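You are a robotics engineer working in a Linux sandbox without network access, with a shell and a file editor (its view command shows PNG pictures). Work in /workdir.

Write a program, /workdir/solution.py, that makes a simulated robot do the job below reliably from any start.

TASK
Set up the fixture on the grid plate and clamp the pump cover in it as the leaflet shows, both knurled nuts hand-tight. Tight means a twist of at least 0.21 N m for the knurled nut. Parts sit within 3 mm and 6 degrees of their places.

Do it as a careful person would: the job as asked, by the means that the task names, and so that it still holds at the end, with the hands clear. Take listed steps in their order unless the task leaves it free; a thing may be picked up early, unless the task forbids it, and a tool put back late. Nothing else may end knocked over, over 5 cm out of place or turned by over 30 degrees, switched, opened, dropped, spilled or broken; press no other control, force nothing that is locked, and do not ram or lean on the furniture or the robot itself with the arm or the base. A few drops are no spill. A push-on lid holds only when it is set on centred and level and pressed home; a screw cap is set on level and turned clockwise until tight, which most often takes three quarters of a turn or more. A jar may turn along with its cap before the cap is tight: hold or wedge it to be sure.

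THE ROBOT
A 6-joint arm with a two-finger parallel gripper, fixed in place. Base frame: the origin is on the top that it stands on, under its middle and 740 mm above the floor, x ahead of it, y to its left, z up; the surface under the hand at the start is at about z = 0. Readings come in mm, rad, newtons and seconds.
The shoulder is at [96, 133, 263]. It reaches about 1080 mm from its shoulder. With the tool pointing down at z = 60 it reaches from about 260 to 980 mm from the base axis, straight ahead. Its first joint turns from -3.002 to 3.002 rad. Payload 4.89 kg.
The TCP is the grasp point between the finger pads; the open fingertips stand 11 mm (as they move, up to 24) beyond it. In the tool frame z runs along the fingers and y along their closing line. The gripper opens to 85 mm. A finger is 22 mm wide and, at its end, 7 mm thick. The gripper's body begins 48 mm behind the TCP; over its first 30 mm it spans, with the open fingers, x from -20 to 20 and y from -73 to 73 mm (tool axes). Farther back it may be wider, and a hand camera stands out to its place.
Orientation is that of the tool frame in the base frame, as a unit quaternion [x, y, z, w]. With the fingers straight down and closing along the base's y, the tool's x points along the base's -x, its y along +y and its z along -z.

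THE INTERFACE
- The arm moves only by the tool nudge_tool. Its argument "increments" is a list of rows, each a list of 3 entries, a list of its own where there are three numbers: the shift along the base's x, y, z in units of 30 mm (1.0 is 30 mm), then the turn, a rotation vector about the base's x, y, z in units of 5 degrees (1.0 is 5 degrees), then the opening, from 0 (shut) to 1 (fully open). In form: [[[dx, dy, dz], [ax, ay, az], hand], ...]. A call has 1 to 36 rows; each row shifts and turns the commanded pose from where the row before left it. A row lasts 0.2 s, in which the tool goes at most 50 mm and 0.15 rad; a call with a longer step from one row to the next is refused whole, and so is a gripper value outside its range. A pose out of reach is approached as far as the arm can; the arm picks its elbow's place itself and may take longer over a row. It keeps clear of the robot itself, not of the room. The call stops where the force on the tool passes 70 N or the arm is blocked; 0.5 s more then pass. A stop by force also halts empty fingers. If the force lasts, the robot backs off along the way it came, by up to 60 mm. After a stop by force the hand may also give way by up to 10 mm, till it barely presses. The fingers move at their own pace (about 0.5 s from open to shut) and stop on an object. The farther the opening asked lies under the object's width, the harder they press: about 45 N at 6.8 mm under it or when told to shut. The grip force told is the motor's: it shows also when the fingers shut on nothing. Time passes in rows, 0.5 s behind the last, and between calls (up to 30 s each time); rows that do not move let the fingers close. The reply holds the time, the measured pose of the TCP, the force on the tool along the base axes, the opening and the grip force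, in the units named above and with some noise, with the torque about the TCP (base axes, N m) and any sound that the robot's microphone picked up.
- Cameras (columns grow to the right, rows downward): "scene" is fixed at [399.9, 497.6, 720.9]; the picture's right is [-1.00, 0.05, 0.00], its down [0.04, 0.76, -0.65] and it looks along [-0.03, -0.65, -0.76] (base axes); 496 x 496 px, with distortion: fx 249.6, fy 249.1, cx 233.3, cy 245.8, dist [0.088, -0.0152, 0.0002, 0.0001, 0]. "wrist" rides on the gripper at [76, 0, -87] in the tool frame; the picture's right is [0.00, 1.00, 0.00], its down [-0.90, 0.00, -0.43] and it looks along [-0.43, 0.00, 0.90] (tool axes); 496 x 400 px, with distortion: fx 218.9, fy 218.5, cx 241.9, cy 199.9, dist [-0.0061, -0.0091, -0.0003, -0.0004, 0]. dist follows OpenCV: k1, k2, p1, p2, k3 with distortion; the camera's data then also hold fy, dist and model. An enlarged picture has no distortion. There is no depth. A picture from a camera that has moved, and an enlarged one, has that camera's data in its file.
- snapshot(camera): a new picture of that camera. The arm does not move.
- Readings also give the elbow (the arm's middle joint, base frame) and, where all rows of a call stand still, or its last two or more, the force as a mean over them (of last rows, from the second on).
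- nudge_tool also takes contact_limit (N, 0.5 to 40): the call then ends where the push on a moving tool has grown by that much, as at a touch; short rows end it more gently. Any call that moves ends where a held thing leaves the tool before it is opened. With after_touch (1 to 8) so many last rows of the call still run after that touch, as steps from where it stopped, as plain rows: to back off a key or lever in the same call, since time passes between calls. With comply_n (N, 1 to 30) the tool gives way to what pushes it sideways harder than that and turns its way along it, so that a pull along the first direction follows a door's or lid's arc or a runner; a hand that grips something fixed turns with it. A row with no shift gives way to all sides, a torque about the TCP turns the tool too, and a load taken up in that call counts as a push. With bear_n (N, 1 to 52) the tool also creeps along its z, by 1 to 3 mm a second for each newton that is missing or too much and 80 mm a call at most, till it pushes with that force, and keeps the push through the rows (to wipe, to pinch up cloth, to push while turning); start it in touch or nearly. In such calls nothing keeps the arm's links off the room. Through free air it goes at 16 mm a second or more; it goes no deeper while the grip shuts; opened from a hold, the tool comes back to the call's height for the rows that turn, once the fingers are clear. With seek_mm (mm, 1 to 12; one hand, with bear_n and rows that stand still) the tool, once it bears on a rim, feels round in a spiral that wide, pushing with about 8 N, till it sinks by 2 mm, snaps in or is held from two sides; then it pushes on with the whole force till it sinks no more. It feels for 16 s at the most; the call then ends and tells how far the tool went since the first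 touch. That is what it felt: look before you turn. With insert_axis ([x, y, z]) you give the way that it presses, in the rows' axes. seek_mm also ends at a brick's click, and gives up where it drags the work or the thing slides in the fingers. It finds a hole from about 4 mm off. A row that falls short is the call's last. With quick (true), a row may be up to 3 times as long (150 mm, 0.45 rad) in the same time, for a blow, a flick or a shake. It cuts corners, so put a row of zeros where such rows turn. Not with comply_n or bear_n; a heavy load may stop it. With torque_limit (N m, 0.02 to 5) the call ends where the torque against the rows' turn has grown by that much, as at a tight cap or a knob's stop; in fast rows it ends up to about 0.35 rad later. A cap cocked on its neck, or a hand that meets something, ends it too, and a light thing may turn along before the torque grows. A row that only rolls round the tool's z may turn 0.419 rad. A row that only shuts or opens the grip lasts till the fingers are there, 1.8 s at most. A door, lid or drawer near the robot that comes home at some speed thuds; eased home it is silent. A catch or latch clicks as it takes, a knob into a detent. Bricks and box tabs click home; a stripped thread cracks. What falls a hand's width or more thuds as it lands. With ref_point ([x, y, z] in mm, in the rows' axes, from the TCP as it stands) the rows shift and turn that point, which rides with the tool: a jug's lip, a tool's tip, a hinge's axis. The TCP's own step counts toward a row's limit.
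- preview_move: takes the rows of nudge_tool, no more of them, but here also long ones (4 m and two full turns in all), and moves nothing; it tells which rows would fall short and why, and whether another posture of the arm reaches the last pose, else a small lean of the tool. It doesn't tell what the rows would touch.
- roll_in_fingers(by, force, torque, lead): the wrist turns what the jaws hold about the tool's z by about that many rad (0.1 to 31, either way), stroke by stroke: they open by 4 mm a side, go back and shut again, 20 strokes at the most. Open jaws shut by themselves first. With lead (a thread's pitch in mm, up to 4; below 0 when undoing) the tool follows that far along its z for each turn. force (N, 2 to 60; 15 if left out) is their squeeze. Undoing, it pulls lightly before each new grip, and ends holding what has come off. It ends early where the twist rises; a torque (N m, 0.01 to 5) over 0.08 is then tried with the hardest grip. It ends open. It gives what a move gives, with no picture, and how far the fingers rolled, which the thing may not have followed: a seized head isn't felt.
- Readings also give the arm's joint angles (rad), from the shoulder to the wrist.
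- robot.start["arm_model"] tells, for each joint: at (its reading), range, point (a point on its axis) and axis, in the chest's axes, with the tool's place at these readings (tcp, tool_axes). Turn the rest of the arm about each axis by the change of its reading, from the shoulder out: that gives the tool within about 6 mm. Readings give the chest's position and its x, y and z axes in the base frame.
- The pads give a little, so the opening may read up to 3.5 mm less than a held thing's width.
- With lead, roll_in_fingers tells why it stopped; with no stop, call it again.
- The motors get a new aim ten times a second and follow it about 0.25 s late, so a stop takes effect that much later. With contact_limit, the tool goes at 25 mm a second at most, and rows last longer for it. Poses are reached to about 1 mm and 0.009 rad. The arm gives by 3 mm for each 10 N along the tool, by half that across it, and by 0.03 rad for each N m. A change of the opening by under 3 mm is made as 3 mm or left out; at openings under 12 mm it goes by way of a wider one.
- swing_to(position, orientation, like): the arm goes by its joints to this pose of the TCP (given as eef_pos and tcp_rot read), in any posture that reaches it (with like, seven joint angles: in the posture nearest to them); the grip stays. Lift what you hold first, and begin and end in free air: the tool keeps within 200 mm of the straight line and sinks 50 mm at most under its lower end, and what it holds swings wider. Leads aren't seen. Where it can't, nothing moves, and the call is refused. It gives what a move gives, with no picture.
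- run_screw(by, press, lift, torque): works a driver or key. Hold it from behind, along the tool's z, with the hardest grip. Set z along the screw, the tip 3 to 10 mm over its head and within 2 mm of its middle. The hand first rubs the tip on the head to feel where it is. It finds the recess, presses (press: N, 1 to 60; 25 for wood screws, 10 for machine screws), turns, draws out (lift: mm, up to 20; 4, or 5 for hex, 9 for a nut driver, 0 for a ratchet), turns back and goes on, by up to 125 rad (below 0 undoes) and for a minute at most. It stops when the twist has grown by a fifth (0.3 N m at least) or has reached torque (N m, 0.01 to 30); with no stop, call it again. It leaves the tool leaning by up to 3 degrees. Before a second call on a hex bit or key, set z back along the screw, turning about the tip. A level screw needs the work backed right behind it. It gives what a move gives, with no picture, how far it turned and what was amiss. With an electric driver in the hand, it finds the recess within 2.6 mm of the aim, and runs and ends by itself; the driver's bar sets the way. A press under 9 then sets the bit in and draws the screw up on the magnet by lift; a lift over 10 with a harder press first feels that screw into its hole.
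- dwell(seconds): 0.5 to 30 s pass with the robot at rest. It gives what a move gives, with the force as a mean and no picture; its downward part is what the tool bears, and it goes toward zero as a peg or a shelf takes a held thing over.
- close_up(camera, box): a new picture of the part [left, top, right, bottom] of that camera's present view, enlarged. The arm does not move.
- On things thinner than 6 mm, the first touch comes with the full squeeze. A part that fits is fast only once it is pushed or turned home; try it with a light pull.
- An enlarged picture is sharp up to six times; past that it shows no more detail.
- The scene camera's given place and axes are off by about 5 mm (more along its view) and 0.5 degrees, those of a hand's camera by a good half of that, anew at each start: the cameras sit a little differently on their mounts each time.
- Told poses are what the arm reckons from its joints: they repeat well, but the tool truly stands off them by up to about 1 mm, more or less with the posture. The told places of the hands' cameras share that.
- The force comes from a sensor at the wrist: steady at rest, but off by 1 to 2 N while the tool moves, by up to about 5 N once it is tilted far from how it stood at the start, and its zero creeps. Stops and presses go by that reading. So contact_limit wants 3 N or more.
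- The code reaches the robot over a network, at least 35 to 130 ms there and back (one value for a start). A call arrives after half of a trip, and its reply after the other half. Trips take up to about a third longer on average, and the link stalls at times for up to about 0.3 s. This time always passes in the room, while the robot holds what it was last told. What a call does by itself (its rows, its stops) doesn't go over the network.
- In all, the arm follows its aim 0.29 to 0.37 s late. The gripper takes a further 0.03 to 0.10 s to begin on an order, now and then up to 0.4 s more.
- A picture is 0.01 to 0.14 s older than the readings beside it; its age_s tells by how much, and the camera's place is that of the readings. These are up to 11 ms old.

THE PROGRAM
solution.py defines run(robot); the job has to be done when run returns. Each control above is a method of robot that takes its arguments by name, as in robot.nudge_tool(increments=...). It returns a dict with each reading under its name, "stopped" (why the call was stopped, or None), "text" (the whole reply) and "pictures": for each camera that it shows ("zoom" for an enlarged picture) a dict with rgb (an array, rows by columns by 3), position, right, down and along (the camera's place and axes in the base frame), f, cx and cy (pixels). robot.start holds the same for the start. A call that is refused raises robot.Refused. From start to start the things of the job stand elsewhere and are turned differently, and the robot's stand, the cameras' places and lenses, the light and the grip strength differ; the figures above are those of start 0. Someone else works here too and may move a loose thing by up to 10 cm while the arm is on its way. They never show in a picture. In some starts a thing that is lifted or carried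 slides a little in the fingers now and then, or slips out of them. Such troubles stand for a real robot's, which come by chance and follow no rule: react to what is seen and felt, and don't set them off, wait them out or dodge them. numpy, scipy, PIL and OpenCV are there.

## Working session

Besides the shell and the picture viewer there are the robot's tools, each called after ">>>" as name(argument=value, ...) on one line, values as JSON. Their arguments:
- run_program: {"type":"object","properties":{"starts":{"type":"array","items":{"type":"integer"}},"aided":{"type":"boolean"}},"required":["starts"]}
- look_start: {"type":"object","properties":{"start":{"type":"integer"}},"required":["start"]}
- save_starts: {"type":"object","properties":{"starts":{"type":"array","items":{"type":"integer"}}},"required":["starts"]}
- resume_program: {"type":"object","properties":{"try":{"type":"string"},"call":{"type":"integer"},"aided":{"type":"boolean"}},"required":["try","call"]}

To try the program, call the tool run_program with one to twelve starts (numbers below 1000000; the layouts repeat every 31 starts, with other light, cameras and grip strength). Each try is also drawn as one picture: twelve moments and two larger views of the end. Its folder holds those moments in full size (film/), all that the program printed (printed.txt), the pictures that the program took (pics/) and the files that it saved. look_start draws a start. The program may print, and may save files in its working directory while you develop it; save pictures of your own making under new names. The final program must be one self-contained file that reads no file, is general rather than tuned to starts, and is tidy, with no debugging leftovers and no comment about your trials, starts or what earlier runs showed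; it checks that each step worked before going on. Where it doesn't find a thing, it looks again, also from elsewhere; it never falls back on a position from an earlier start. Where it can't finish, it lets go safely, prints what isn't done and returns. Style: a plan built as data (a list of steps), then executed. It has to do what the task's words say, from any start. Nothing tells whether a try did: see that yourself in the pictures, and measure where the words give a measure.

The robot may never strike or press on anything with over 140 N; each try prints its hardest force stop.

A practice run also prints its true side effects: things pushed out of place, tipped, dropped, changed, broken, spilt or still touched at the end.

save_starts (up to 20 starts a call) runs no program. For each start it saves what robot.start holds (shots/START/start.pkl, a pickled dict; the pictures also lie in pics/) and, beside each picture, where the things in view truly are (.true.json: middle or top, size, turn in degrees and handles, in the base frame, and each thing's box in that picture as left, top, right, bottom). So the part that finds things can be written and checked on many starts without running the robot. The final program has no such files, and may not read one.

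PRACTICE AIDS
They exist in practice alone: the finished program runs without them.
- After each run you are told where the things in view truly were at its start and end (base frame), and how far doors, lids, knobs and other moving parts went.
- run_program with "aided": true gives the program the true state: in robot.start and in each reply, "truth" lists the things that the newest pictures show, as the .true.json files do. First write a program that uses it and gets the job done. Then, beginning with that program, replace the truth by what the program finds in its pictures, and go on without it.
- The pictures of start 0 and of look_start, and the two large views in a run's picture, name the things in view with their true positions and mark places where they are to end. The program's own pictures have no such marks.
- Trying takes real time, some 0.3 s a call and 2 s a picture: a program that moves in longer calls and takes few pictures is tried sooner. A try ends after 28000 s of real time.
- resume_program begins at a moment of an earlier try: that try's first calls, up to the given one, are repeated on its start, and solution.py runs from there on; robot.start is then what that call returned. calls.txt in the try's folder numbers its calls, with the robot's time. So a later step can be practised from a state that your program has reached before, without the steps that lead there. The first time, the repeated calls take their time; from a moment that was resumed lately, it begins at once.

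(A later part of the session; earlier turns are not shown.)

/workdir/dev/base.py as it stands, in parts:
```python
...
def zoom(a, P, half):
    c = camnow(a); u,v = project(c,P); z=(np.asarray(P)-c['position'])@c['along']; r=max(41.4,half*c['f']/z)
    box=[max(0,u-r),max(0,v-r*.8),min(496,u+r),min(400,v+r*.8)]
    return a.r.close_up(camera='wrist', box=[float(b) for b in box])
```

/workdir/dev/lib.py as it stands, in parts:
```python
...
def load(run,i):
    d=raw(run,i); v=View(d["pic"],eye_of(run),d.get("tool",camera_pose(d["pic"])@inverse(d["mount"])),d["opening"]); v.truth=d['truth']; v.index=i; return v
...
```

```bash
cd /workdir && for s in 11 13 15; do echo "--- $s"; cut -c1-160 runs/029_start$s/printed.txt | head -24; tail -4 runs/029_start$s/log.txt | cut -c1-200; ls -l --time-style=full-iso runs/029_start$s/log.txt runs/029_start$s/view000.pkl | cut -c30-; ls runs/029_start$s/pics | wc -l; done; free -m; df -h /workdir | tail -1
```

```text
--- 11
rest pad: it is not where it was last seen
rest pad: dropped on purpose 6/16
locating pin: dropped on purpose 1/9
locating pin: dropped on purpose 16/25
pump cover: dropped on purpose 9/17
heel post: dropped on purpose 0/11
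clamp strap: dropped on purpose 2/16
thick washer: dropped on purpose 4/8
knurled nut: dropped on purpose 0/10
knurled nut: it did not run down tight
pump cover: it has left its seat
thick washer: it has left its seat
pump cover: it was not found
locating pin: it has left its seat
clamp strap: it has left its seat
locating pin: it was not found
heel post: it has left its seat
locating pin: stopped in row 1: the held thing left the tool; the commanded pose is now the measured one
rest pad: it has left its seat
rest pad: it was not found
rest pad: it is not where it was last seen
  inspect 229 [('pad', 0.36, 13), ('pad', 0.38, 40), ('pad', 0.39, 72), ('pad', 0.39, 165)]
      >  1470.4 [606.0, -118.4, 228.5] [0.2, 0.3, -0.5] 85.1  
      >  1474.3 [610.2, -96.9, 228.4] [0.7, 0.1, 0.3] 85.1  
sighting rest pad 0.91 [614.86, -49.49, 52.05] 23.07 True
50 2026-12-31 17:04:49.380479946 +0000 runs/029_start11/log.txt
51 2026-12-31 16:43:29.874679243 +0000 runs/029_start11/view000.pkl
470
--- 13
rest pad: dropped on purpose 0/18
rest pad: there is no way to take hold of it
rest pad: it was not found
rest pad: there is no way to take hold of it
rest pad: stopped in row 2: the held thing left the tool; the commanded pose is now the measured one
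rest pad: it is not seen in its seat
locating pin: dropped on purpose 0/16
locating pin: dropped on purpose 11/21
pump cover: dropped on purpose 10/13
      >  1299.3 [551.8, -210.5, 286.6] [0.3, -0.4, -2.4] 85.2  
      >  1303.2 [559.7, -195.9, 286.4] [0.4, -0.5, -1.9] 85.2  
      >  1311.7 [576.6, -204.8, 228.9] [0.0, -0.3, -1.9] 85.2  
      >  1315.6 [567.6, -226.2, 228.4] [0.4, -0.2, -1.7] 85.2  
95 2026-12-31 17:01:55.078812647 +0000 runs/029_start13/log.txt
30 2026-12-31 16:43:24.753739648 +0000 runs/029_start13/view000.pkl
526
--- 15
pump cover: dropped on purpose 0/17
heel post: dropped on purpose 1/10
heel post: dropped on purpose 0/17
clamp strap: dropped on purpose 16/21
clamp strap: it was not found
clamp strap: it was not found
      >  956.5 [756.1, -152.0, 117.8] [-0.3, 0.2, -0.4] 85.1  
  inspect 163 [('rap', 0.34, 20), ('rap', 0.36, 5), ('rap', 0.36, 13)]
      >  974.7 [52.2, -298.7, 464.5] [0.8, 1.4, -0.5] 85.1  
      >  983.1 [246.7, 320.4, 352.9] [0.3, 0.1, -0.2] 85.1  
63 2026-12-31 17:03:48.249435402 +0000 runs/029_start15/log.txt
51 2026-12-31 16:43:24.904433000 +0000 runs/029_start15/view000.pkl
336
               total        used        free      shared  buff/cache   available
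Mem:            3984         394        2990          13         864        3589
Swap:              0           0           0
/dev/vda        252G   11G   71G  13% /
```

```bash
cd /workdir && (dmesg 2>/dev/null | tail -8 | cut -c1-200); python3 - <<'E'
import pickle
for i in (0,5,40):
    d=pickle.load(open('runs/029_start11/view%03d.pkl'%i,'rb')); print(d['pic']['rgb'].shape)
E
grep -n "did not run down tight" -B42 -A6 runs/029_start11/log.txt | cut -c1-260
```

```text
(394, 496, 3)
(394, 496, 3)
(394, 496, 3)
624-TROUBLE dropped on purpose 0/10
625-      >  767.0 [793.5, -142.6, 60.3] [1.1, 0.5, -0.4] 8.0  ['mean force: [0.9, 0.52, -0.5]']
626-      >  768.8 [793.5, -142.3, 109.9] [0.9, 0.1, -1.4] 8.0  
627-      >  770.5 [796.8, -151.9, 287.4] [0.6, 0.6, -0.7] 84.7  
628-      >  774.4 [801.9, -135.7, 287.0] [0.6, -0.5, -0.8] 84.7  
629-sighting knurled nut 0.89 [828.09, -137.4, 8.46] 0.0 True
630-      >  778.8 [828.3, -136.6, 106.9] [0.0, 0.3, -0.7] 84.7  
631-      >  782.7 [828.9, -138.5, 107.5] [0.2, 0.2, -1.0] 84.7  
632-  inspect 155 [('nut', 0.32, 90), ('nut', 0.51, 42), ('nut', 0.52, 177), ('nut', 0.88, 0)]
633-    truth [828.0, -138.0, 9.0] -146.0 0 err [-0.17, 0.67, -0.54] tilt 0.0
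634-      >  786.0 [629.6, -112.8, 221.1] [0.9, 0.3, -1.0] 84.7  
635-locate pump cover 157 0.87 [0.16, 0.0, -0.65]
636-    truth [600.0, -107.0, 53.0] 135.0 0 err [0.35, 0.34, -1.22] tilt 0.14
637-locate thick washer 157 0.88 [-0.74, -0.33, 0.01]
638-    truth [657.0, -163.0, 65.0] 129.0 0 err [-0.06, 0.27, -0.48] tilt 0.06
639-locate thick washer 157 0.96 [-0.37, -0.19, -0.04]
640-    truth [544.0, -49.0, 65.0] 126.0 0 err [0.02, -0.53, -0.49] tilt 0.01
641-===== knurled nut (-80, 0, 46) 786.0
642-grasp knurled nut 39.49 lean 0.0 tip [-0.0, -0.0, 4.55] open 45.5 [657.32, -162.59, 67.46] 0.0
643-      >  789.0 [828.5, -137.1, 104.7] [0.6, 0.2, -0.8] 46.0  
644-      >  790.3 [827.7, -137.9, 54.1] [0.2, 0.4, -1.1] 46.0  
645-locate knurled nut 158 0.84 [0.14, -0.28, 0.22]
646-    truth [828.0, -138.0, 9.0] -146.0 0 err [-0.02, 0.38, -0.32] tilt 0.06
647-      > {'contact_limit': 6} 792.4 [827.9, -137.7, 27.6] [0.8, -0.2, 0.5] 46.0  
648-      >  794.4 [827.9, -137.7, 27.6] [0.9, 0.0, -0.1] 30.4  ['mean force: [0.62, 0.01, 0.07]']
649-locate knurled nut 159 0.77 [-0.11, -0.21, -0.0]
650-    truth [828.0, -138.0, 9.0] -146.0 0 err [-0.12, 0.16, -0.32] tilt 0.12
651-      >  795.8 [827.6, -137.9, 45.3] [0.7, 0.3, -1.5] 30.4  
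652-      >  798.5 [657.2, -162.7, 127.0] [0.8, 0.3, -1.9] 30.4  
653-in hand 160 0.79 was 0.78 [0.0, 0.0, 0.0] [0.0, 0.0, -0.0]
654-    truth [657.0, -163.0, 108.0] -153.0 0 err [0.14, 0.09, 0.08] tilt 0.2
655-      > {'contact_limit': 8} 800.2 [657.1, -162.6, 107.6] [0.9, -0.2, -1.0] 30.4  
656-      > {'contact_limit': 8} 801.6 [657.3, -162.4, 103.5] [0.5, 0.2, 0.1] 30.4 stopped in row 4: the force on the tool changed by as much as was asked 
657-      > {'bear_n': 12, 'seek_mm': 4, 'insert_axis': [0, 0, -1]} 808.8 [657.2, -162.2, 103.1] [0.7, 0.5, 0.8] 30.4 stopped in row 2: it sank and bears again, or is held from two sides ['mean force: [-0.3, 0.54, 7.13]', 'the tool went since the first touch: 
658-depth [-0.13, 0.23, 7.72] end 7.5
659-      roll_in_fingers {'by': 31, 'force': 20, 'torque': 0.35, 'lead': 1.25} 874.6 [657.0, -162.7, 99.7] [0.5, 0.6, -0.6] 45.6  ['mean force: [0.66, 0.71, -0.43]', 'fingers rolled: 17.977', 'strokes: 7']
660-left 4.32
661-      roll_in_fingers {'by': 31, 'force': 20, 'torque': 0.35, 'lead': 1.25} 939.5 [657.6, -162.5, 96.5] [1.0, 1.0, -0.9] 45.6  ['mean force: [0.9, 0.84, -0.76]', 'fingers rolled: 15.708', 'strokes: 6']
662-left 1.12
663-      roll_in_fingers {'by': 31, 'force': 20, 'torque': 0.35, 'lead': 1.25} 1004.7 [658.0, -162.4, 91.1] [0.4, -0.1, -0.6] 46.4  ['mean force: [0.48, 0.0, -0.55]', 'heard: thud, thud, thud, thud', 'fingers rolled: 15.708', 'strokes: 7']
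664-left -4.28
665-      roll_in_fingers {'by': -31, 'force': 30, 'lead': -1.25} 1075.8 [657.8, -162.5, 94.6] [0.5, 0.3, -0.4] 47.5  ['mean force: [0.57, 0.56, -0.23]', 'fingers rolled: -17.802', 'strokes: 6']
666:TROUBLE it did not run down tight
667-      >  1076.9 [657.8, -162.5, 94.6] [0.5, 0.4, -0.2] 55.5  ['mean force: [0.57, 0.49, -0.23]']
668-      >  1078.6 [657.8, -162.8, 144.3] [0.3, -0.1, -1.2] 55.5  
669-      >  1081.8 [665.8, -156.0, 287.6] [0.6, 0.1, -1.0] 85.1  
670-      >  1085.7 [661.2, -173.0, 287.0] [0.4, 0.4, -0.5] 85.1  
671-sighting knurled nut 0.54 [641.32, -6.46, 26.38] 34.88 True
672-      >  1089.8 [641.0, -7.1, 125.3] [0.4, 0.4, 0.0] 85.1  
```

```bash
cd /workdir && python3 - <<'E'
import pickle
for i in (157,160,161,162):
    d=pickle.load(open('runs/029_start11/view%03d.pkl'%i,'rb'))
    print(i, round(d['time'],1))
    for t in d['truth'] or []:
        print('   ',t['name'],t['centre'],t['yaw'],t['tilt'])
E
grep -n "===== pump cover" runs/029_start11/log.txt
```

```text
157 786.0
    rest pad [601.0, -50.0, 22.0] -47.0 0
    rest pad [601.0, -163.0, 22.0] -102.0 0
    locating pin [657.0, -106.0, 28.0] -115.0 0
    locating pin [544.0, -106.0, 28.0] 128.0 0
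    heel post [516.0, -21.0, 34.0] -33.0 0
    heel post [686.0, -191.0, 34.0] 7.0 0
    datum ball [770.0, 87.0, 25.0] 38.0 0
    pump cover [600.0, -107.0, 53.0] 135.0 0
    clamp strap [662.0, -167.0, 56.0] -45.0 0
    thick washer [544.0, -49.0, 65.0] 126.0 0
    clamp strap [541.0, -45.0, 56.0] 135.0 0
    thick washer [657.0, -163.0, 65.0] 129.0 0
    knurled nut [828.0, -138.0, 9.0] -146.0 0
    knurled nut [500.0, -186.0, 9.0] 156.0 0
    leaflet [435.0, -362.0, 133.0] 129.0 0
160 798.5
    rest pad [601.0, -50.0, 22.0] -47.0 0
    rest pad [601.0, -163.0, 22.0] -102.0 0
    locating pin [657.0, -106.0, 28.0] -115.0 0
    locating pin [544.0, -106.0, 28.0] 128.0 0
    heel post [516.0, -21.0, 34.0] -33.0 0
    heel post [686.0, -191.0, 34.0] 7.0 0
    datum ball [770.0, 87.0, 25.0] 38.0 0
    pump cover [600.0, -107.0, 53.0] 135.0 0
    clamp strap [662.0, -167.0, 56.0] -45.0 0
    thick washer [544.0, -49.0, 65.0] 126.0 0
    clamp strap [541.0, -45.0, 56.0] 135.0 0
    thick washer [657.0, -163.0, 65.0] 129.0 0
    knurled nut [657.0, -163.0, 108.0] -153.0 0
    knurled nut [500.0, -186.0, 9.0] 156.0 0
    leaflet [435.0, -362.0, 133.0] 129.0 0
161 1081.8
    rest pad [704.0, 106.0, 10.0] 43.0 90
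    rest pad [601.0, -163.0, 22.0] -34.0 0
    locating pin [659.0, -107.0, 29.0] 169.0 5
    locating pin [581.0, -26.0, 32.0] -95.0 89
    heel post [443.0, 172.0, 10.0] -61.0 90
    heel post [686.0, -191.0, 34.0] -3.0 0
    datum ball [770.0, 87.0, 25.0] 38.0 0
    pump cover [610.0, -91.0, 71.0] 110.0 23
    clamp strap [662.0, -168.0, 56.0] -42.0 1
    thick washer [427.0, -64.0, 3.0] 31.0 180
    clamp strap [416.0, -88.0, 9.0] 16.0 162
    thick washer [657.0, -163.0, 65.0] -172.0 1
    knurled nut [658.0, -163.0, 80.0] 90.0 0
    knurled nut [500.0, -186.0, 9.0] 156.0 0
    leaflet [435.0, -362.0, 133.0] 129.0 0
162 1085.7
    rest pad [704.0, 106.0, 10.0] 43.0 90
    rest pad [601.0, -163.0, 22.0] -34.0 0
    locating pin [659.0, -107.0, 29.0] 169.0 5
    locating pin [581.0, -26.0, 32.0] -95.0 89
    heel post [443.0, 172.0, 10.0] -61.0 90
    heel post [686.0, -191.0, 34.0] -3.0 0
    datum ball [770.0, 87.0, 25.0] 38.0 0
    pump cover [610.0, -91.0, 71.0] 110.0 23
    clamp strap [662.0, -168.0, 56.0] -42.0 1
    thick washer [427.0, -64.0, 3.0] 31.0 180
    clamp strap [416.0, -88.0, 9.0] 16.0 162
    thick washer [657.0, -163.0, 65.0] -172.0 1
    knurled nut [658.0, -163.0, 80.0] 90.0 0
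    knurled nut [500.0, -186.0, 9.0] 156.0 0
    leaflet [435.0, -362.0, 133.0] 129.0 0
323:===== pump cover (0, 0, 14) 455.4
356:===== pump cover (0, 0, 14) 495.6
695:===== pump cover (0, 0, 14) 1120.7
```

```bash
cd /workdir && for r in runs/029_start1[024] runs/023_start[5689]; do echo "-- $r"; grep -A1 "roll_in_fingers" $r/log.txt | grep -v '^--' | sed -e "s/ *roll_in_fingers {'by': 31, 'force': 20, 'torque': 0.35, 'lead': 1.25}//" -e "s/'mean force[^]]*]',//" -e 's/\[[-0-9., ]*\] \[[-0-9., ]*\]//' | tr '\n' ' ' | sed -e "s/left \([-0-9.]*\) /left \1\n/g" | cut -c1-170; done; ls dev | head -60
```

```text
-- runs/029_start10
 537.2  47.5  [ 'fingers rolled: 17.977', 'strokes: 7'] left 3.88
 599.2  46.9  [ 'fingers rolled: 15.533', 'strokes: 6'] left 0.99
 633.1  45.5 the twist at the wrist rose to the torque asked for [ 'fingers rolled: 3.718', 'strokes: 4'] left 0.2
 752.5  45.5  [ 'fingers rolled: 17.104', 'strokes: 6'] left 2.07
 816.0  45.5  [ 'fingers rolled: 15.708', 'strokes: 6'] left -1.33
 851.4  45.5 the twist at the wrist rose to the torque asked for [ 'fingers rolled: 4.869', 'strokes: 4'] left -2.62
-- runs/029_start12
 858.5  46.8  [ 'fingers rolled: 16.93', 'strokes: 6'] left 4.3
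 923.2  45.7  [ 'fingers rolled: 15.708', 'strokes: 6'] left 1.7
 961.5  46.1 the twist at the wrist rose to the torque asked for [ 'fingers rolled: 5.288', 'strokes: 4'] left 0.3
 1093.5  47.5  [ 'fingers rolled: 20.246', 'strokes: 7'] left 2.91
 1158.2  46.4  [ 'fingers rolled: 15.708', 'strokes: 6'] left -1.09
 1181.5  45.7 the twist at the wrist rose to the torque asked for [ 'fingers rolled: 1.379', 'strokes: 3'] left -1.99
-- runs/029_start14
 1070.0  46.9  [ 'fingers rolled: 19.199', 'strokes: 7'] left 3.59
 1133.5  46.9  [ 'fingers rolled: 15.708', 'strokes: 6'] left 0.79
 1160.2  46.9 the twist at the wrist rose to the torque asked for [ 'fingers rolled: 2.705', 'strokes: 3'] left -1.41
 1280.4  45.8  [ 'fingers rolled: 17.279', 'strokes: 7'] left 4.38
 1343.5  45.8  [ 'fingers rolled: 15.708', 'strokes: 6'] left 0.88
 1392.5  46.9 the twist at the wrist rose to the torque asked for [ 'fingers rolled: 6.074', 'strokes: 6'] left -2.31
-- runs/023_start5
 595.4  45.5  [ 'fingers rolled: 18.85', 'strokes: 7'] left 4.19
 657.3  45.5  [ 'fingers rolled: 15.708', 'strokes: 6'] left 2.09
 690.7  45.9 the twist at the wrist rose to the torque asked for [ 'fingers rolled: 3.176', 'strokes: 4'] left 1.29
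 803.1  45.5  [ 'fingers rolled: 19.024', 'strokes: 7'] left 4.57
 865.7  45.5  [ 'fingers rolled: 15.708', 'strokes: 6'] left 2.07
 892.7  45.9 the twist at the wrist rose to the torque asked for [ 'fingers rolled: 2.653', 'strokes: 3'] left 0.97
-- runs/023_start6
 551.5  47.5  [ 'fingers rolled: 16.406', 'strokes: 6'] left 3.06
 614.9  45.5  [ 'fingers rolled: 15.708', 'strokes: 6'] left -0.84
 652.5  45.5 the twist at the wrist rose to the torque asked for [ 'fingers rolled: 5.672', 'strokes: 4'] left -2.26
 742.5  46.4  [ 'fingers rolled: 16.406', 'strokes: 6'] left 3.22
 806.1  45.5  [ 'fingers rolled: 15.708', 'strokes: 6'] left -0.68
 842.1  46.1 the twist at the wrist rose to the torque asked for [ 'fingers rolled: 5.323', 'strokes: 4'] left -1.87
-- runs/023_start8
 531.8  48.0  [ 'fingers rolled: 16.406', 'strokes: 6'] left 3.79
 594.7  46.1  [ 'fingers rolled: 15.708', 'strokes: 6'] left 0.59
 632.8  46.8 the twist at the wrist rose to the torque asked for [ 'fingers rolled: 5.917', 'strokes: 4'] left -2.7
 723.5  46.3  [ 'fingers rolled: 16.406', 'strokes: 6'] left 1.09
 787.1  45.6  [ 'fingers rolled: 15.708', 'strokes: 6'] left -2.21
 823.2  46.1 the twist at the wrist rose to the torque asked for [ 'fingers rolled: 5.341', 'strokes: 4'] left -3.61
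-- runs/023_start9
 511.0  46.0  [ 'fingers rolled: 16.406', 'strokes: 6'] left 4.56
 574.3  46.0  [ 'fingers rolled: 15.708', 'strokes: 6'] left 1.06
 611.9  46.0 the twist at the wrist rose to the torque asked for [ 'fingers rolled: 5.794', 'strokes: 4'] left 0.26
 730.8  46.4  [ 'fingers rolled: 18.151', 'strokes: 7'] left 3.19
 792.6  46.4  [ 'fingers rolled: 15.708', 'strokes: 6'] left -0.6
 829.1  45.6 the twist at the wrist rose to the torque asked for [ 'fingers rolled: 4.451', 'strokes: 4'] left -2.41
a.png
b.png
ball.png
base.py
cal0.npy
cal0.py
col.py
cover.png
det.py
dims.py
e1.py
ed.py
exp_cycle.py
exp_head.py
fit0.py
h-90.png
h0.png
h90.png
heel.png
inject.py
leaf.py
lib.py
m.png
mk_exp.sh
mont.py
mos.py
moved.py
nut.png
odd.py
pad.png
pin.png
plan.py
plan2.py
rack.py
resume.py
s1.png
s2.png
stud.png
sum.py
t.py
t1.py
t2.py
t3.py
t4.py
t5.py
t6.py
t7.py
tile.py
trk.py
util.py
views.py
washer.png
```

```bash
cd /workdir && ls pics start0/pics runs | head -70 | tr '\n' ' '; ls runs/001*/pics runs/002*/pics 2>/dev/null | tr '\n' ' ' | cut -c1-900
```

```text
pics:  runs: 002_start1 003_start0 004_start0 005_start0 006_start0 007_start0 008_start0 008_start1 009_start0 010_start1 010_start2 010_start3 010_start4 010_start5 010_start6 010_start7 011_start1 012_start1 013_start1 014_start0 014_start1 014_start2 014_start4 015_start2 015_start3 015_start4 015_start5 015_start6 015_start7 016_start7 017_start7 018_start7 019_start0 020_start4 021_start3 022_start3 023_start3 023_start5 023_start6 023_start7 023_start8 023_start9 024_start3 025_start3 026_start3 027_start3 028_start3 029_start10 029_start11 029_start12 029_start13 029_start14 029_start15  start0/pics: 000_scene.json 000_scene.png 000_wrist.json 000_wrist.png runs/002_start1/pics: 000_scene.json 000_scene.png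 000_wrist.json 000_wrist.png 
```

```bash
cd /workdir && ls runs/003_start0/pics runs/004_start0/pics | tr '\n' ' ' | cut -c1-1200; echo; ls old
```

```text
runs/003_start0/pics: 000_scene.json 000_scene.png 000_wrist.json 000_wrist.png 001_zoom.json 001_zoom.png 003_zoom.json 003_zoom.png  runs/004_start0/pics: 000_scene.json 000_scene.png 000_wrist.json 000_wrist.png 002_wrist.json 002_wrist.png 003_zoom.json 003_zoom.png 004_zoom.json 004_zoom.png 005_zoom.json 005_zoom.png 006_zoom.json 006_zoom.png 007_zoom.json 007_zoom.png 008_zoom.json 008_zoom.png 009_zoom.json 009_zoom.png 010_zoom.json 010_zoom.png 011_zoom.json 011_zoom.png 012_zoom.json 012_zoom.png 013_zoom.json 013_zoom.png 014_zoom.json 014_zoom.png 

50_cell.py
src_a
```

```bash
cd /workdir && python3 - <<'E'
import cv2, numpy as np, glob
fs=sorted(glob.glob('runs/004_start0/pics/*zoom.png'))+sorted(glob.glob('runs/003_start0/pics/*zoom.png'))
ims=[cv2.resize(cv2.imread(f),(248,200)) for f in fs]
for im,f in zip(ims,fs): cv2.putText(im,f[5:8]+'/'+f[-12:-9],(2,12),0,0.45,(0,0,255),1)
while len(ims)%5: ims.append(np.zeros_like(ims[0]))
cv2.imwrite('dev/m.png',np.vstack([np.hstack(ims[i:i+5]) for i in range(0,len(ims),5)]))
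E
```

```text
(no output)
```

View /workdir/dev/m.png

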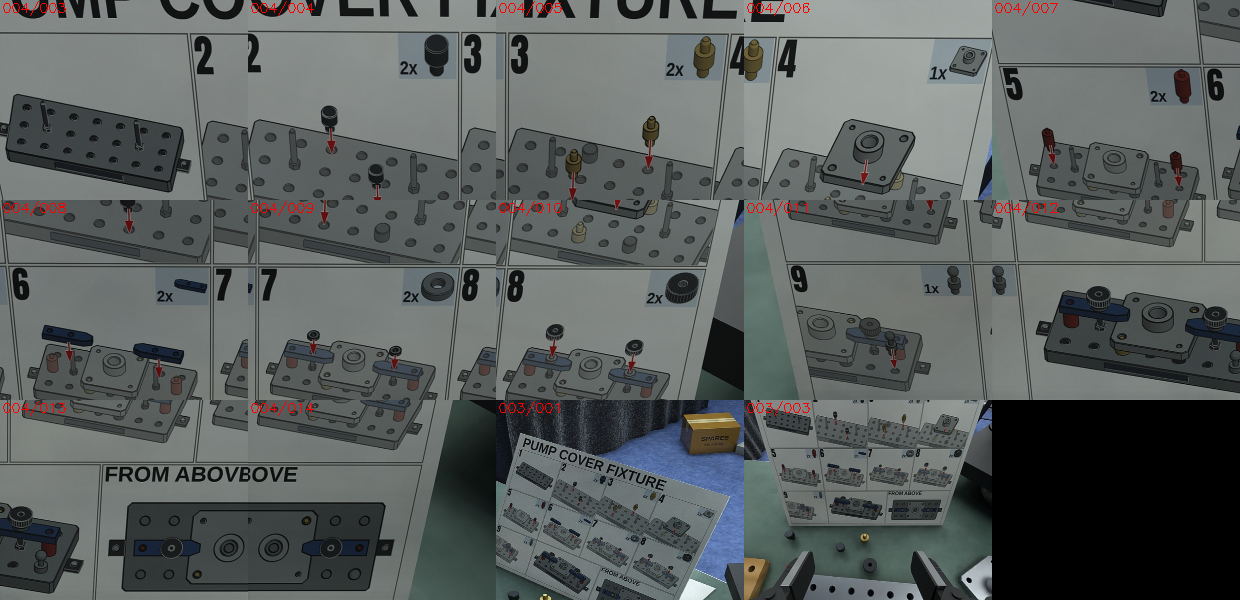

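```bash
cd /workdir && cat dev/exp_head.py dev/mk_exp.sh dev/resume.py dev/inject.py | cut -c1-220; grep -n "roll_in" runs/029_start10/calls.txt | cut -c1-150; grep -n "roll_in" runs/023_start9/calls.txt | cut -c1-150
```

```text
import numpy as np
Z = [0, 0, 0]
def run(robot):
    def n(rows, **k):
        s = robot.nudge_tool(increments=rows, **k)
        t = robot.close_up(camera='wrist',box=[0,0,496,400])['truth']
        print(k or '', s['eef_pos'], s['contact_force'], s['ft_torque'], s['opening'], (s['stopped'] or '')[:60], '|', *[(q['name'][-3:], q['tilt'], round(q['centre'][2])) for q in t if q['name'][-3:] in ('pin', 'ver') a
        return s
#!/bin/sh
# usage: mk_exp.sh body.py  (extra definitions on stdin)
cd /workdir; cat src/00_head.py src/05_debug.py src/10_geom.py src/20_things.py src/30_arm.py $1 - > solution.py
# usage: python dev/resume.py RUN statefile  -> appends a loader to solution.py, prints the call number
import sys,pickle,base64,zlib,re
run,f=sys.argv[1:3]
S=pickle.load(open(f'/workdir/runs/{run}/{f}','rb')); S['ground']=pickle.load(open(f'/workdir/runs/{run}/ground.pkl','rb')); S['ground'].pop('cells')
t=float(re.search(r'_([\d.]+)\.pkl',f).group(1))
print('call',[l.split()[0] for l in open(f'/workdir/runs/{run}/calls.txt') if re.match(r'\d+ [\d.]+ s',l) and float(l.split()[1])<=t+.01 and 'close_up' not in l][-1])
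open('/workdir/solution.py','a').write('''

import base64, zlib
_S = _pk.loads(zlib.decompress(base64.b64decode(%r)))
def _init(self, robot):
    new = lambda c, d: (lambda o: (vars(o).update(d), o)[1])(c.__new__(c))
    self.arm = new(Arm, dict(_S['arm'], robot=robot, state=robot.start))
    cell = new(Cell, dict(_S['cell'], things=[Thing(*t) for t in _S['things']]))
    steps = within(680, 4)
    cell.ground = new(Ground, dict(_S['ground'], cells=(cell.plate[:3, 3] + lattice(steps, steps, [-PLATE_THICK])).reshape(len(steps), len(steps), 3)))
    self.scout = new(Scout, dict(arm=self.arm, eye=new(Eye, dict(_S['eye'], arm=self.arm)), cell=cell, stations=[], views=[]))
    self.scout.explore = lambda: None
    self.done = {PLAN[i]: cell.things[j] for i, j in _S['done']}
    self.load, self.lead, self.refused = None, _S['lead'], []
Job.__init__ = _init
''' % base64.b64encode(zlib.compress(pickle.dumps(S))).decode())


# ---- practice harness: drop parts at random points of the carry
_follow, _attempt, _ctx = Arm.follow, Job.attempt, {}
def _att(self, step):
    if 'rng' not in _ctx:
        _ctx['rng'] = np.random.default_rng(int(abs(self.cell.plate[0, 3] * 10)) + INJECT_SEED); _ctx['seen'] = set()
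    _ctx['job'] = self
    _ctx['drop'] = step not in _ctx['seen'] and _ctx['rng'].random() < INJECT_P
    _ctx['seen'].add(step)
    return _attempt(self, step)
def _fol(self, poses, opening=None, **guard):
    if _ctx.get('drop') and _ctx['job'].load and not guard and len(poses) > 4 and apart(poses[0][:3, 3], poses[-1][:3, 3]) > 30:
        _ctx['drop'] = False
        k = int(_ctx['rng'].random() ** 1.5 * (len(poses) - 2)); w = self.opening
        rows = []
        for i, (a, b) in enumerate(zip([self.at] + poses, poses[:k + 2])):
            self.grip = 0 if i < k else w + 6
            rows += [self._row(a, b, 2)] * 2 if np.linalg.norm(rotvec(b @ inverse(a))) > .145 else [self._row(a, b)]
        for i in range(0, len(rows), 36): self.call('nudge_tool', increments=rows[i:i + 36])
        self.still(1, 0)
        raise Trouble('dropped on purpose %d/%d' % (k, len(poses)))
    return _follow(self, poses, opening, **guard)
Job.attempt, Arm.follow = _att, _fol
408:408 537.2 s roll_in_fingers
409:409 599.2 s roll_in_fingers
410:410 633.1 s roll_in_fingers
457:457 752.5 s roll_in_fingers
458:458 816.0 s roll_in_fingers
459:459 851.4 s roll_in_fingers
335:335 511.0 s roll_in_fingers
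336:336 574.3 s roll_in_fingers
337:337 611.9 s roll_in_fingers
372:372 730.8 s roll_in_fingers
373:373 792.6 s roll_in_fingers
374:374 829.1 s roll_in_fingers
```

```bash
cd /workdir && cat > solution.py <<'E'
import numpy as np
Z = [0, 0, 0]
def run(robot):
    def show(s, tag):
        t = robot.close_up(camera='wrist',box=[0,0,496,400])['truth']
        print(tag, s['eef_pos'], s['contact_force'], s['ft_torque'][2], round(s['opening'],1), 'roll', s['joint angles'][6], (s['stopped'] or '')[:30], [l for l in s['text'].split('\n') if 'heard' in l], '|', *[(q['name'][-3:], q['tilt'], round(q['centre'][2]), round(q['yaw'])) for q in t if q['name'][-3:] in ('pin', 'ver', 'rap', 'nut') and q['centre'][2] > 15])
    s = robot.nudge_tool(increments=[[Z, Z, 46/85]]*2); show(s, 'start')
    total = 0
    for stroke in range(5):
        back = 2.0
        for _ in range(1):
            s = robot.nudge_tool(increments=[[Z, [0, 0, 4.0], 46/85]]*int(back/0.349))
        s = robot.nudge_tool(increments=[[Z, Z, 0]]*3)
        for k in range(5):
            s = robot.nudge_tool(increments=[[Z, [0, 0, -1.0], 0]]*4+[[Z, Z, 0]]*2); total += 0.349
            show(s, 'turn %.2f' % total)
            if abs(s['ft_torque'][2]) > 0.9: return
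        s = robot.nudge_tool(increments=[[Z, Z, 46/85]]*2)
E
```

```text
(no output)
```

>>> resume_program(try="029_start10", call=409, aided=true)

```text
start 10: the program ran to its end; ended at 671 s after 67 calls; force stops 0; side effects: none; picture: runs/030_start10/film.png
truly, at the start (base frame, mm): rest pad middle [863.0, -83.0, 14.0], turned 93.0 degrees; rest pad middle [941.0, -461.0, 14.0], turned 96.0 degrees; locating pin middle [562.0, -324.0, 20.0], turned -5.0 degrees; locating pin middle [765.0, -274.0, 20.0], turned 173.0 degrees; heel post middle [816.0, -96.0, 26.0], turned -22.0 degrees; heel post middle [670.0, -420.0, 26.0], turned -163.0 degrees; datum ball middle [810.0, -257.0, 25.0], turned -99.0 degrees; pump cover middle [393.0, -70.0, 17.0], turned -29.0 degrees; clamp strap middle [606.0, 173.0, 6.0], turned -153.0 degrees; thick washer middle [788.0, -180.0, 17.0], turned 135.0 degrees; clamp strap middle [786.0, -13.0, 6.0], turned -156.0 degrees; thick washer middle [753.0, -145.0, 17.0], turned 135.0 degrees; knurled nut middle [511.0, -277.0, 9.0], turned -164.0 degrees; knurled nut middle [342.0, 58.0, 9.0], turned -65.0 degrees; leaflet middle [388.0, -397.0, 133.0], turned 129.0 degrees
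truly, at the end (base frame, mm): locating pin middle [658.0, -177.0, 28.0], turned 158.0 degrees; heel post middle [516.0, -92.0, 34.0], turned 19.0 degrees; heel post middle [686.0, -262.0, 34.0], turned -140.0 degrees; datum ball middle [810.0, -257.0, 25.0], turned -99.0 degrees; pump cover middle [602.0, -177.0, 53.0], turned -45.0 degrees; clamp strap middle [540.0, -116.0, 56.0], turned 135.0 degrees; clamp strap middle [662.0, -237.0, 56.0], turned -45.0 degrees; thick washer middle [657.0, -233.0, 65.0], turned 126.0 degrees; knurled nut middle [658.0, -233.0, 77.0], turned -173.0 degrees; knurled nut middle [342.0, 58.0, 9.0], turned -65.0 degrees; leaflet middle [388.0, -397.0, 133.0], turned 129.0 degrees
36  [] | ('pin', 0, 28, 7) ('pin', 0, 28, 158) ('ver', 0, 53, -45) ('rap', 180, 56, 135) ('rap', 0, 56, -45) ('nut', 0, 77, -169)
turn 4.89 [658.0, -233.4, 95.6] [-0.7, 0.6, 0.0] 0.16 31.7 roll 2.197  [] | ('pin', 0, 28, 7) ('pin', 0, 28, 158) ('ver', 0, 53, -45) ('rap', 180, 56, 135) ('rap', 0, 56, -45) ('nut', 0, 77, -169)
turn 5.24 [658.3, -233.5, 95.6] [-0.1, 1.9, 0.3] 0.55 31.7 roll 2.534  [] | ('pin', 0, 28, 7) ('pin', 0, 28, 158) ('ver', 0, 53, -45) ('rap', 180, 56, 135) ('rap', 0, 56, -45) ('nut', 0, 77, -170)
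turn 5.58 [657.5, -233.7, 95.7] [-1.4, -1.2, -0.6] 0.33 30.4 roll 1.143  [] | ('pin', 0, 28, 7) ('pin', 0, 28, 158) ('ver', 0, 53, -45) ('rap', 180, 56, 135) ('rap', 0, 56, -45) ('nut', 0, 77, -170)
turn 5.93 [657.7, -233.6, 95.5] [-3.4, 1.9, 0.1] 0.28 32.0 roll 1.503  [] | ('pin', 0, 28, 7) ('pin', 0, 28, 158) ('ver', 0, 53, -45) ('rap', 180, 56, 135) ('rap', 0, 56, -45) ('nut', 0, 77, -171)
turn 6.28 [657.6, -233.7, 95.7] [-4.4, 2.0, 1.2] 0.64 30.7 roll 1.838  [] | ('pin', 0, 28, 7) ('pin', 0, 28, 158) ('ver', 0, 53, -45) ('rap', 180, 56, 135) ('rap', 0, 56, -45) ('nut', 0, 77, -171)
turn 6.63 [658.1, -233.5, 95.5] [-0.2, 0.6, 0.2] 0.16 31.7 roll 2.196  [] | ('pin', 0, 28, 8) ('pin', 0, 28, 158) ('ver', 0, 53, -45) ('rap', 180, 56, 135) ('rap', 0, 56, -45) ('nut', 0, 77, -171)
turn 6.98 [658.1, -233.7, 95.4] [-0.2, -0.4, 0.1] 0.46 31.4 roll 2.532  [] | ('pin', 0, 28, 8) ('pin', 0, 28, 158) ('ver', 0, 53, -45) ('rap', 180, 56, 135) ('rap', 0, 56, -45) ('nut', 0, 77, -172)
turn 7.33 [657.4, -233.5, 96.3] [-1.4, 1.2, 0.2] 0.1 30.4 roll 1.154  [] | ('pin', 0, 28, 8) ('pin', 0, 28, 158) ('ver', 0, 53, -45) ('rap', 180, 56, 135) ('rap', 0, 56, -45) ('nut', 0, 77, -172)
turn 7.68 [657.3, -233.6, 96.2] [-1.0, 0.6, 0.5] 0.28 32.0 roll 1.501  [] | ('pin', 0, 28, 8) ('pin', 0, 28, 158) ('ver', 0, 53, -45) ('rap', 180, 56, 135) ('rap', 0, 56, -45) ('nut', 0, 77, -172)
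turn 8.03 [657.3, -233.9, 96.0] [-5.5, -0.1, -0.2] 0.49 30.7 roll 1.841  [] | ('pin', 0, 28, 8) ('pin', 0, 28, 158) ('ver', 0, 53, -45) ('rap', 180, 56, 135) ('rap', 0, 56, -45) ('nut', 0, 77, -173)
turn 8.38 [658.1, -233.4, 95.7] [0.0, -0.4, -0.1] 0.14 32.0 roll 2.192  [] | ('pin', 0, 28, 9) ('pin', 0, 28, 158) ('ver', 0, 53, -45) ('rap', 180, 56, 135) ('rap', 0, 56, -45) ('nut', 0, 77, -173)
turn 8.73 [658.1, -233.6, 95.7] [-1.5, 2.0, -0.5] 0.55 31.4 roll 2.536  [] | ('pin', 0, 28, 9) ('pin', 0, 28, 158) ('ver', 0, 53, -45) ('rap', 180, 56, 135) ('rap', 0, 56, -45) ('nut', 0, 77, -173)
```

```bash
cd /workdir && head -16 runs/030_start10/printed.txt | cut -c1-220 | sed -e "s/[(),']//g"; grep -n "turn\|start" runs/030_start10/printed.txt | wc -l
```

```text
start [657.8 -233.6 96.2] [0.1 -0.3 -0.3] 0.01 46.9 roll 2.546  [] | pin 0 28 7 pin 0 28 158 ver 0 53 -45 rap 180 56 135 rap 0 56 -45 nut 0 78 73
turn 0.35 [657.5 -234.2 95.8] [-0.6 0.1 0.0] 0.04 31.7 roll 1.157  [] | pin 0 28 7 pin 0 28 158 ver 0 53 -45 rap 180 56 135 rap 0 56 -45 nut 0 78 53
turn 0.70 [657.2 -234.2 95.7] [-2.3 -2.4 -0.2] 0.06 31.7 roll 1.51  [] | pin 0 28 7 pin 0 28 158 ver 0 53 -45 rap 180 56 135 rap 0 56 -45 nut 0 78 33
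turn 1.05 [657.0 -234.0 95.7] [-5.8 -0.4 0.7] 0.06 31.7 roll 1.854  [] | pin 0 28 7 pin 0 28 158 ver 0 53 -45 rap 180 56 135 rap 0 56 -45 nut 0 78 13
turn 1.40 [656.8 -233.8 95.5] [-4.9 -1.3 0.5] 0.05 31.7 roll 2.204  [] | pin 0 28 7 pin 0 28 158 ver 0 53 -45 rap 180 56 135 rap 0 56 -45 nut 0 78 -8
turn 1.74 [656.7 -233.6 95.5] [-5.8 -1.4 0.8] 0.04 31.7 roll 2.546  [] | pin 0 28 7 pin 0 28 158 ver 0 53 -45 rap 180 56 135 rap 0 56 -45 nut 0 77 -27
turn 2.09 [657.8 -234.1 96.2] [0.3 -0.2 0.0] 0.03 32.0 roll 1.157  [] | pin 0 28 7 pin 0 28 158 ver 0 53 -45 rap 180 56 135 rap 0 56 -45 nut 0 77 -48
turn 2.44 [657.5 -234.1 96.1] [-0.1 0.1 -0.3] 0.01 32.0 roll 1.506  [] | pin 0 28 7 pin 0 28 158 ver 0 53 -45 rap 180 56 135 rap 0 56 -45 nut 0 77 -68
turn 2.79 [657.3 -234.0 96.0] [-5.6 -0.2 1.0] 0.04 32.0 roll 1.855  [] | pin 0 28 7 pin 0 28 158 ver 0 53 -45 rap 180 56 135 rap 0 56 -45 nut 0 77 -88
turn 3.14 [656.9 -233.8 95.7] [-4.3 2.0 0.6] 0.04 32.0 roll 2.203  [] | pin 0 28 7 pin 0 28 158 ver 0 53 -45 rap 180 56 135 rap 0 56 -45 nut 0 77 -108
turn 3.49 [656.8 -233.6 95.6] [-4.1 1.1 0.5] 0.05 32.0 roll 2.548  [] | pin 0 28 7 pin 0 28 158 ver 0 53 -45 rap 180 56 135 rap 0 56 -45 nut 0 77 -128
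turn 3.84 [657.6 -233.7 95.6] [0.3 0.6 -0.1] 0.17 31.7 roll 1.155  [] | pin 0 28 7 pin 0 28 158 ver 0 53 -45 rap 180 56 135 rap 0 56 -45 nut 0 77 -146
turn 4.19 [657.4 -234.0 95.5] [-2.9 0.2 0.1] 0.32 30.4 roll 1.496  [] | pin 0 28 7 pin 0 28 158 ver 0 53 -45 rap 180 56 135 rap 0 56 -45 nut 0 77 -154
turn 4.54 [657.5 -233.7 95.4] [-2.2 1.1 -0.4] 0.52 31.4 roll 1.836  [] | pin 0 28 7 pin 0 28 158 ver 0 53 -45 rap 180 56 135 rap 0 56 -45 nut 0 77 -169
turn 4.89 [658.0 -233.4 95.6] [-0.7 0.6 0.0] 0.16 31.7 roll 2.197  [] | pin 0 28 7 pin 0 28 158 ver 0 53 -45 rap 180 56 135 rap 0 56 -45 nut 0 77 -169
turn 5.24 [658.3 -233.5 95.6] [-0.1 1.9 0.3] 0.55 31.7 roll 2.534  [] | pin 0 28 7 pin 0 28 158 ver 0 53 -45 rap 180 56 135 rap 0 56 -45 nut 0 77 -170
26
```

```bash
cd /workdir && sed -n 356,384p runs/029_start11/log.txt | cut -c1-250; python3 - <<'E'
import pickle,glob
last=None
for f in sorted(glob.glob('runs/029_start11/view*.pkl'))[60:161]:
    d=pickle.load(open(f,'rb'))
    s=[(t['name'][-3:],[round(x) for x in t['centre']],round(t['yaw']),t['tilt']) for t in d['truth'] or [] if t['name'] in('locating pin','pump cover') and t['centre'][2]>21 and abs(t['centre'][0]-601)<70 and abs(t['centre'][1]+106)<10]
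    if len(s)==3 and s!=last: print(f[-7:-4],round(d['time']),*[str(x).replace(',','') for x in s]); last=s
E
```

```text
===== pump cover (0, 0, 14) 495.6
grasp pump cover 34.42 lean 6.62 tip [0.0, 8.01, 18.41] open 56.0 [600.77, -106.01, 35.46] 0.0
      >  500.4 [410.0, -60.0, 105.0] [1.3, 0.7, -0.3] 55.9  
      >  501.4 [412.3, -59.2, 86.9] [1.1, 0.0, -0.4] 55.9  
locate pump cover 102 0.88 [-0.29, -0.22, -0.19]
    truth [424.0, -52.0, 32.0] 124.0 17 err [-0.62, 0.13, -0.67] tilt 16.64
      > {'contact_limit': 8} 502.5 [411.1, -60.7, 86.2] [1.1, 0.7, -0.8] 55.9  
      > {'contact_limit': 6} 504.7 [414.6, -57.1, 52.4] [0.8, 0.3, -0.1] 55.9  
      >  506.6 [414.4, -57.2, 52.4] [0.4, 0.7, 0.4] 42.2  ['mean force: [0.51, 0.36, 0.4]']
locate pump cover 103 0.87 [-0.53, 0.35, 0.08]
    truth [423.0, -51.0, 32.0] 124.0 17 err [-0.14, -0.5, -0.58] tilt 16.57
      >  508.3 [414.2, -56.9, 72.5] [0.2, -0.2, -5.9] 42.2  
      >  511.0 [598.8, -109.7, 133.7] [0.0, 0.4, -5.4] 42.2  
      >  512.1 [597.1, -108.9, 109.2] [0.7, 0.5, -5.2] 42.2  
in hand 104 0.85 was 0.87 [0.0, 0.0, 0.0] [0.0, -0.0, -0.0]
    truth [600.0, -106.0, 87.0] 135.0 0 err [-0.2, -0.19, -0.81] tilt 0.1
      > {'contact_limit': 8} 513.7 [599.3, -109.4, 90.3] [0.3, 0.3, -4.7] 42.2  
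      > {'contact_limit': 8} 514.6 [598.3, -108.1, 90.7] [0.1, -0.1, -6.0] 42.2  
      > {'contact_limit': 8} 515.5 [598.1, -108.2, 90.3] [0.6, -0.5, -5.6] 42.2  
      > {'contact_limit': 8} 518.4 [597.5, -109.3, 75.5] [0.4, 1.0, -3.4] 42.2 stopped in row 10: the force on the tool changed by as much as was asked 
depth [-0.61, -0.6, 0.02] end 0.31
      > {'bear_n': 16, 'comply_n': 1, 'insert_axis': [0, 0, -1]} 520.1 [597.7, -109.5, 75.4] [1.6, -2.0, 7.6] 42.2  ['mean force: [-1.09, 0.22, 8.02]']
      > {'bear_n': 16, 'comply_n': 1, 'insert_axis': [0, 0, -1]} 521.8 [597.9, -109.5, 75.3] [0.8, -1.3, 10.3] 42.2  ['mean force: [0.54, 0.05, 10.41]']
      >  523.4 [597.6, -109.2, 75.2] [0.5, 0.1, -0.4] 50.5  ['mean force: [0.56, 0.2, -0.83]']
      >  524.9 [600.8, -104.6, 102.7] [0.8, 0.6, -1.1] 50.9  
locate pump cover 105 0.86 [-0.53, -0.64, -0.03]
    truth [600.0, -107.0, 53.0] 135.0 0 err [0.24, 0.37, -0.57] tilt 0.08
===== heel post (-120, 0, -14) 524.9
grasp heel post 38.95 lean 0.0 tip [-0.0, -0.0, 17.2] open 34.0 [685.6, -190.88, 7.46] 0.0
104 512 ('pin' [658 -106 28] -115 0) ('pin' [545 -106 28] 128 0) ('ver' [600 -106 87] 135 0)
105 525 ('pin' [657 -106 28] -115 0) ('pin' [544 -106 28] 128 0) ('ver' [600 -107 53] 135 0)
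```

```bash
cd /workdir && cat > solution.py <<'E'
import numpy as np
Z = [0, 0, 0]
def run(robot):
    home = np.array(robot.start['eef_pos'], float); home[2] -= 0.7
    s = robot.start
    for k in range(25):
        s = robot.nudge_tool(increments=[[((home - s['eef_pos']) / 30).tolist(), Z, 46/85]])
        s = robot.roll_in_fingers(by=31, force=20, torque=0.35, lead=1.25)
        t = robot.close_up(camera='wrist',box=[0,0,496,400])['truth']
        rolled = [l for l in s['text'].split('\n') if l.startswith(('heard', 'fingers r', 'strokes'))]
        print(k, round(s['time']), *[l.split(':')[1] for l in rolled], '|', *['%s %d/%d/%d' % (q['name'][-3:], q['tilt'], round(q['centre'][2]), round(q['yaw'])) for q in t if q['name'][-3:] in ('pin', 'ver', 'rap', 'nut') and q['centre'][2] > 15])
        if 'thud' in s['text']: return
        s = robot.nudge_tool(increments=[[((home - s['eef_pos']) / 30).tolist(), Z, 46/85]])
        s = robot.roll_in_fingers(by=-2.0, force=60, lead=-1.25)
E
```

```text
(no output)
```

>>> resume_program(try="029_start10", call=409, aided=true)

```text
start 10: the program ran to its end; ended at 1712 s after 125 calls; force stops 0; side effects: none; picture: runs/031_start10/film.png
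truly, at the start (base frame, mm): rest pad middle [863.0, -83.0, 14.0], turned 93.0 degrees; rest pad middle [941.0, -461.0, 14.0], turned 96.0 degrees; locating pin middle [562.0, -324.0, 20.0], turned -5.0 degrees; locating pin middle [765.0, -274.0, 20.0], turned 173.0 degrees; heel post middle [816.0, -96.0, 26.0], turned -22.0 degrees; heel post middle [670.0, -420.0, 26.0], turned -163.0 degrees; datum ball middle [810.0, -257.0, 25.0], turned -99.0 degrees; pump cover middle [393.0, -70.0, 17.0], turned -29.0 degrees; clamp strap middle [606.0, 173.0, 6.0], turned -153.0 degrees; thick washer middle [788.0, -180.0, 17.0], turned 135.0 degrees; clamp strap middle [786.0, -13.0, 6.0], turned -156.0 degrees; thick washer middle [753.0, -145.0, 17.0], turned 135.0 degrees; knurled nut middle [511.0, -277.0, 9.0], turned -164.0 degrees; knurled nut middle [342.0, 58.0, 9.0], turned -65.0 degrees; leaflet middle [388.0, -397.0, 133.0], turned 129.0 degrees
truly, at the end (base frame, mm): locating pin middle [545.0, -177.0, 28.0], turned 10.0 degrees; locating pin middle [658.0, -177.0, 28.0], turned 158.0 degrees; heel post middle [516.0, -92.0, 34.0], turned 19.0 degrees; heel post middle [686.0, -262.0, 34.0], turned -139.0 degrees; datum ball middle [810.0, -257.0, 25.0], turned -99.0 degrees; pump cover middle [602.0, -177.0, 53.0], turned -45.0 degrees; clamp strap middle [540.0, -116.0, 56.0], turned 135.0 degrees; thick washer middle [544.0, -120.0, 65.0], turned 135.0 degrees; clamp strap middle [662.0, -237.0, 56.0], turned -45.0 degrees; thick washer middle [657.0, -233.0, 65.0], turned 126.0 degrees; knurled nut middle [658.0, -233.0, 77.0], turned -59.0 degrees; knurled nut middle [342.0, 58.0, 9.0], turned -65.0 degrees; leaflet middle [388.0, -397.0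, 133.0], turned 129.0 degrees
0 635  3.7  4 | pin 0/28/7 pin 0/28/158 ver 0/53/-45 rap 180/56/135 rap 0/56/-45 nut 0/77/-162
1 672  2.269  3 | pin 0/28/7 pin 0/28/158 ver 0/53/-45 rap 180/56/135 rap 0/56/-45 nut 0/77/-163
2 711  2.199  3 | pin 0/28/7 pin 0/28/158 ver 0/53/-45 rap 180/56/135 rap 0/56/-45 nut 0/77/-164
3 758  1.868  3 | pin 0/28/7 pin 0/28/158 ver 0/53/-45 rap 180/56/135 rap 0/56/-45 nut 0/77/-162
4 805  1.885  3 | pin 0/28/7 pin 0/28/158 ver 0/53/-45 rap 180/56/135 rap 0/56/-45 nut 0/77/-162
5 855  2.234  3 | pin 0/28/7 pin 0/28/158 ver 0/53/-45 rap 180/56/135 rap 0/56/-45 nut 0/77/-164
6 891  1.833  3 | pin 0/28/8 pin 0/28/158 ver 0/53/-45 rap 180/56/135 rap 0/56/-45 nut 0/77/-161
7 935  1.833  3 | pin 0/28/8 pin 0/28/158 ver 0/53/-45 rap 180/56/135 rap 0/56/-45 nut 0/77/-161
8 979  1.85  3 | pin 0/28/8 pin 0/28/158 ver 0/53/-45 rap 180/56/135 rap 0/56/-45 nut 0/77/-162
9 1025  2.182  3 | pin 0/28/8 pin 0/28/158 ver 0/53/-45 rap 180/56/135 rap 0/56/-45 nut 0/77/-164
10 1072  1.868  3 | pin 0/28/8 pin 0/28/158 ver 0/53/-45 rap 180/56/135 rap 0/56/-45 nut 0/77/-161
11 1119  1.815  3 | pin 0/28/8 pin 0/28/158 ver 0/53/-45 rap 180/56/135 rap 0/56/-45 nut 0/77/-161
12 1167  1.885  3 | pin 0/28/8 pin 0/28/158 ver 0/53/-45 rap 180/56/135 rap 0/56/-45 nut 0/77/-163
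13 1216  2.339  3 | pin 0/28/8 pin 0/28/158 ver 0/53/-45 rap 180/56/135 rap 0/56/-45 nut 0/77/-165
14 1254  2.199  3 | pin 0/28/9 pin 0/28/158 ver 0/53/-45 rap 180/56/135 rap 0/56/-45 nut 0/77/-165
15 1301  1.868  3 | pin 0/28/9 pin 0/28/158 ver 0/53/-45 rap 180/56/135 rap 0/56/-45 nut 0/77/-162
16 1351  2.339  3 | pin 0/28/9 pin 0/28/158 ver 0/53/-45 rap 180/56/135 rap 0/56/-45 nut 0/77/-165
17 1382  2.182  3 | pin 0/28/9 pin 0/28/158 ver 0/53/-45 rap 180/56/135 rap 0/56/-45 nut 0/77/-164
18 1430  2.321  3 | pin 0/28/9 pin 0/28/158 ver 0/53/-45 rap 180/56/135 rap 0/56/-45 nut 0/77/-166
19 1466  1.833  3 | pin 0/28/9 pin 0/28/158 ver 0/53/-45 rap 180/56/135 rap 0/56/-45 nut 0/77/-161
20 1510  1.833  3 | pin 0/28/9 pin 0/28/158 ver 0/53/-45 rap 180/56/135 rap 0/56/-45 nut 0/77/-161
21 1552  1.85  3 | pin 0/28/9 pin 0/28/158 ver 0/53/-45 rap 180/56/135 rap 0/56/-45 nut 0/77/-161
22 1597  1.85  3 | pin 0/28/9 pin 0/28/158 ver 0/53/-45 rap 180/56/135 rap 0/56/-45 nut 0/77/-162
23 1641  1.833  3 | pin 0/28/9 pin 0/28/158 ver 0/53/-45 rap 180/56/135 rap 0/56/-45 nut 0/77/-160
24 1685  1.833  3 | pin 0/28/10 pin 0/28/158 ver 0/53/-45 rap 180/56/135 rap 0/56/-45 nut 0/77/-162
```

```bash
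cd /workdir; head -8 runs/031_start10/printed.txt | cut -c1-150
```

```text
0 635  3.7  4 | pin 0/28/7 pin 0/28/158 ver 0/53/-45 rap 180/56/135 rap 0/56/-45 nut 0/77/-162
1 672  2.269  3 | pin 0/28/7 pin 0/28/158 ver 0/53/-45 rap 180/56/135 rap 0/56/-45 nut 0/77/-163
2 711  2.199  3 | pin 0/28/7 pin 0/28/158 ver 0/53/-45 rap 180/56/135 rap 0/56/-45 nut 0/77/-164
3 758  1.868  3 | pin 0/28/7 pin 0/28/158 ver 0/53/-45 rap 180/56/135 rap 0/56/-45 nut 0/77/-162
4 805  1.885  3 | pin 0/28/7 pin 0/28/158 ver 0/53/-45 rap 180/56/135 rap 0/56/-45 nut 0/77/-162
5 855  2.234  3 | pin 0/28/7 pin 0/28/158 ver 0/53/-45 rap 180/56/135 rap 0/56/-45 nut 0/77/-164
6 891  1.833  3 | pin 0/28/8 pin 0/28/158 ver 0/53/-45 rap 180/56/135 rap 0/56/-45 nut 0/77/-161
7 935  1.833  3 | pin 0/28/8 pin 0/28/158 ver 0/53/-45 rap 180/56/135 rap 0/56/-45 nut 0/77/-161
```

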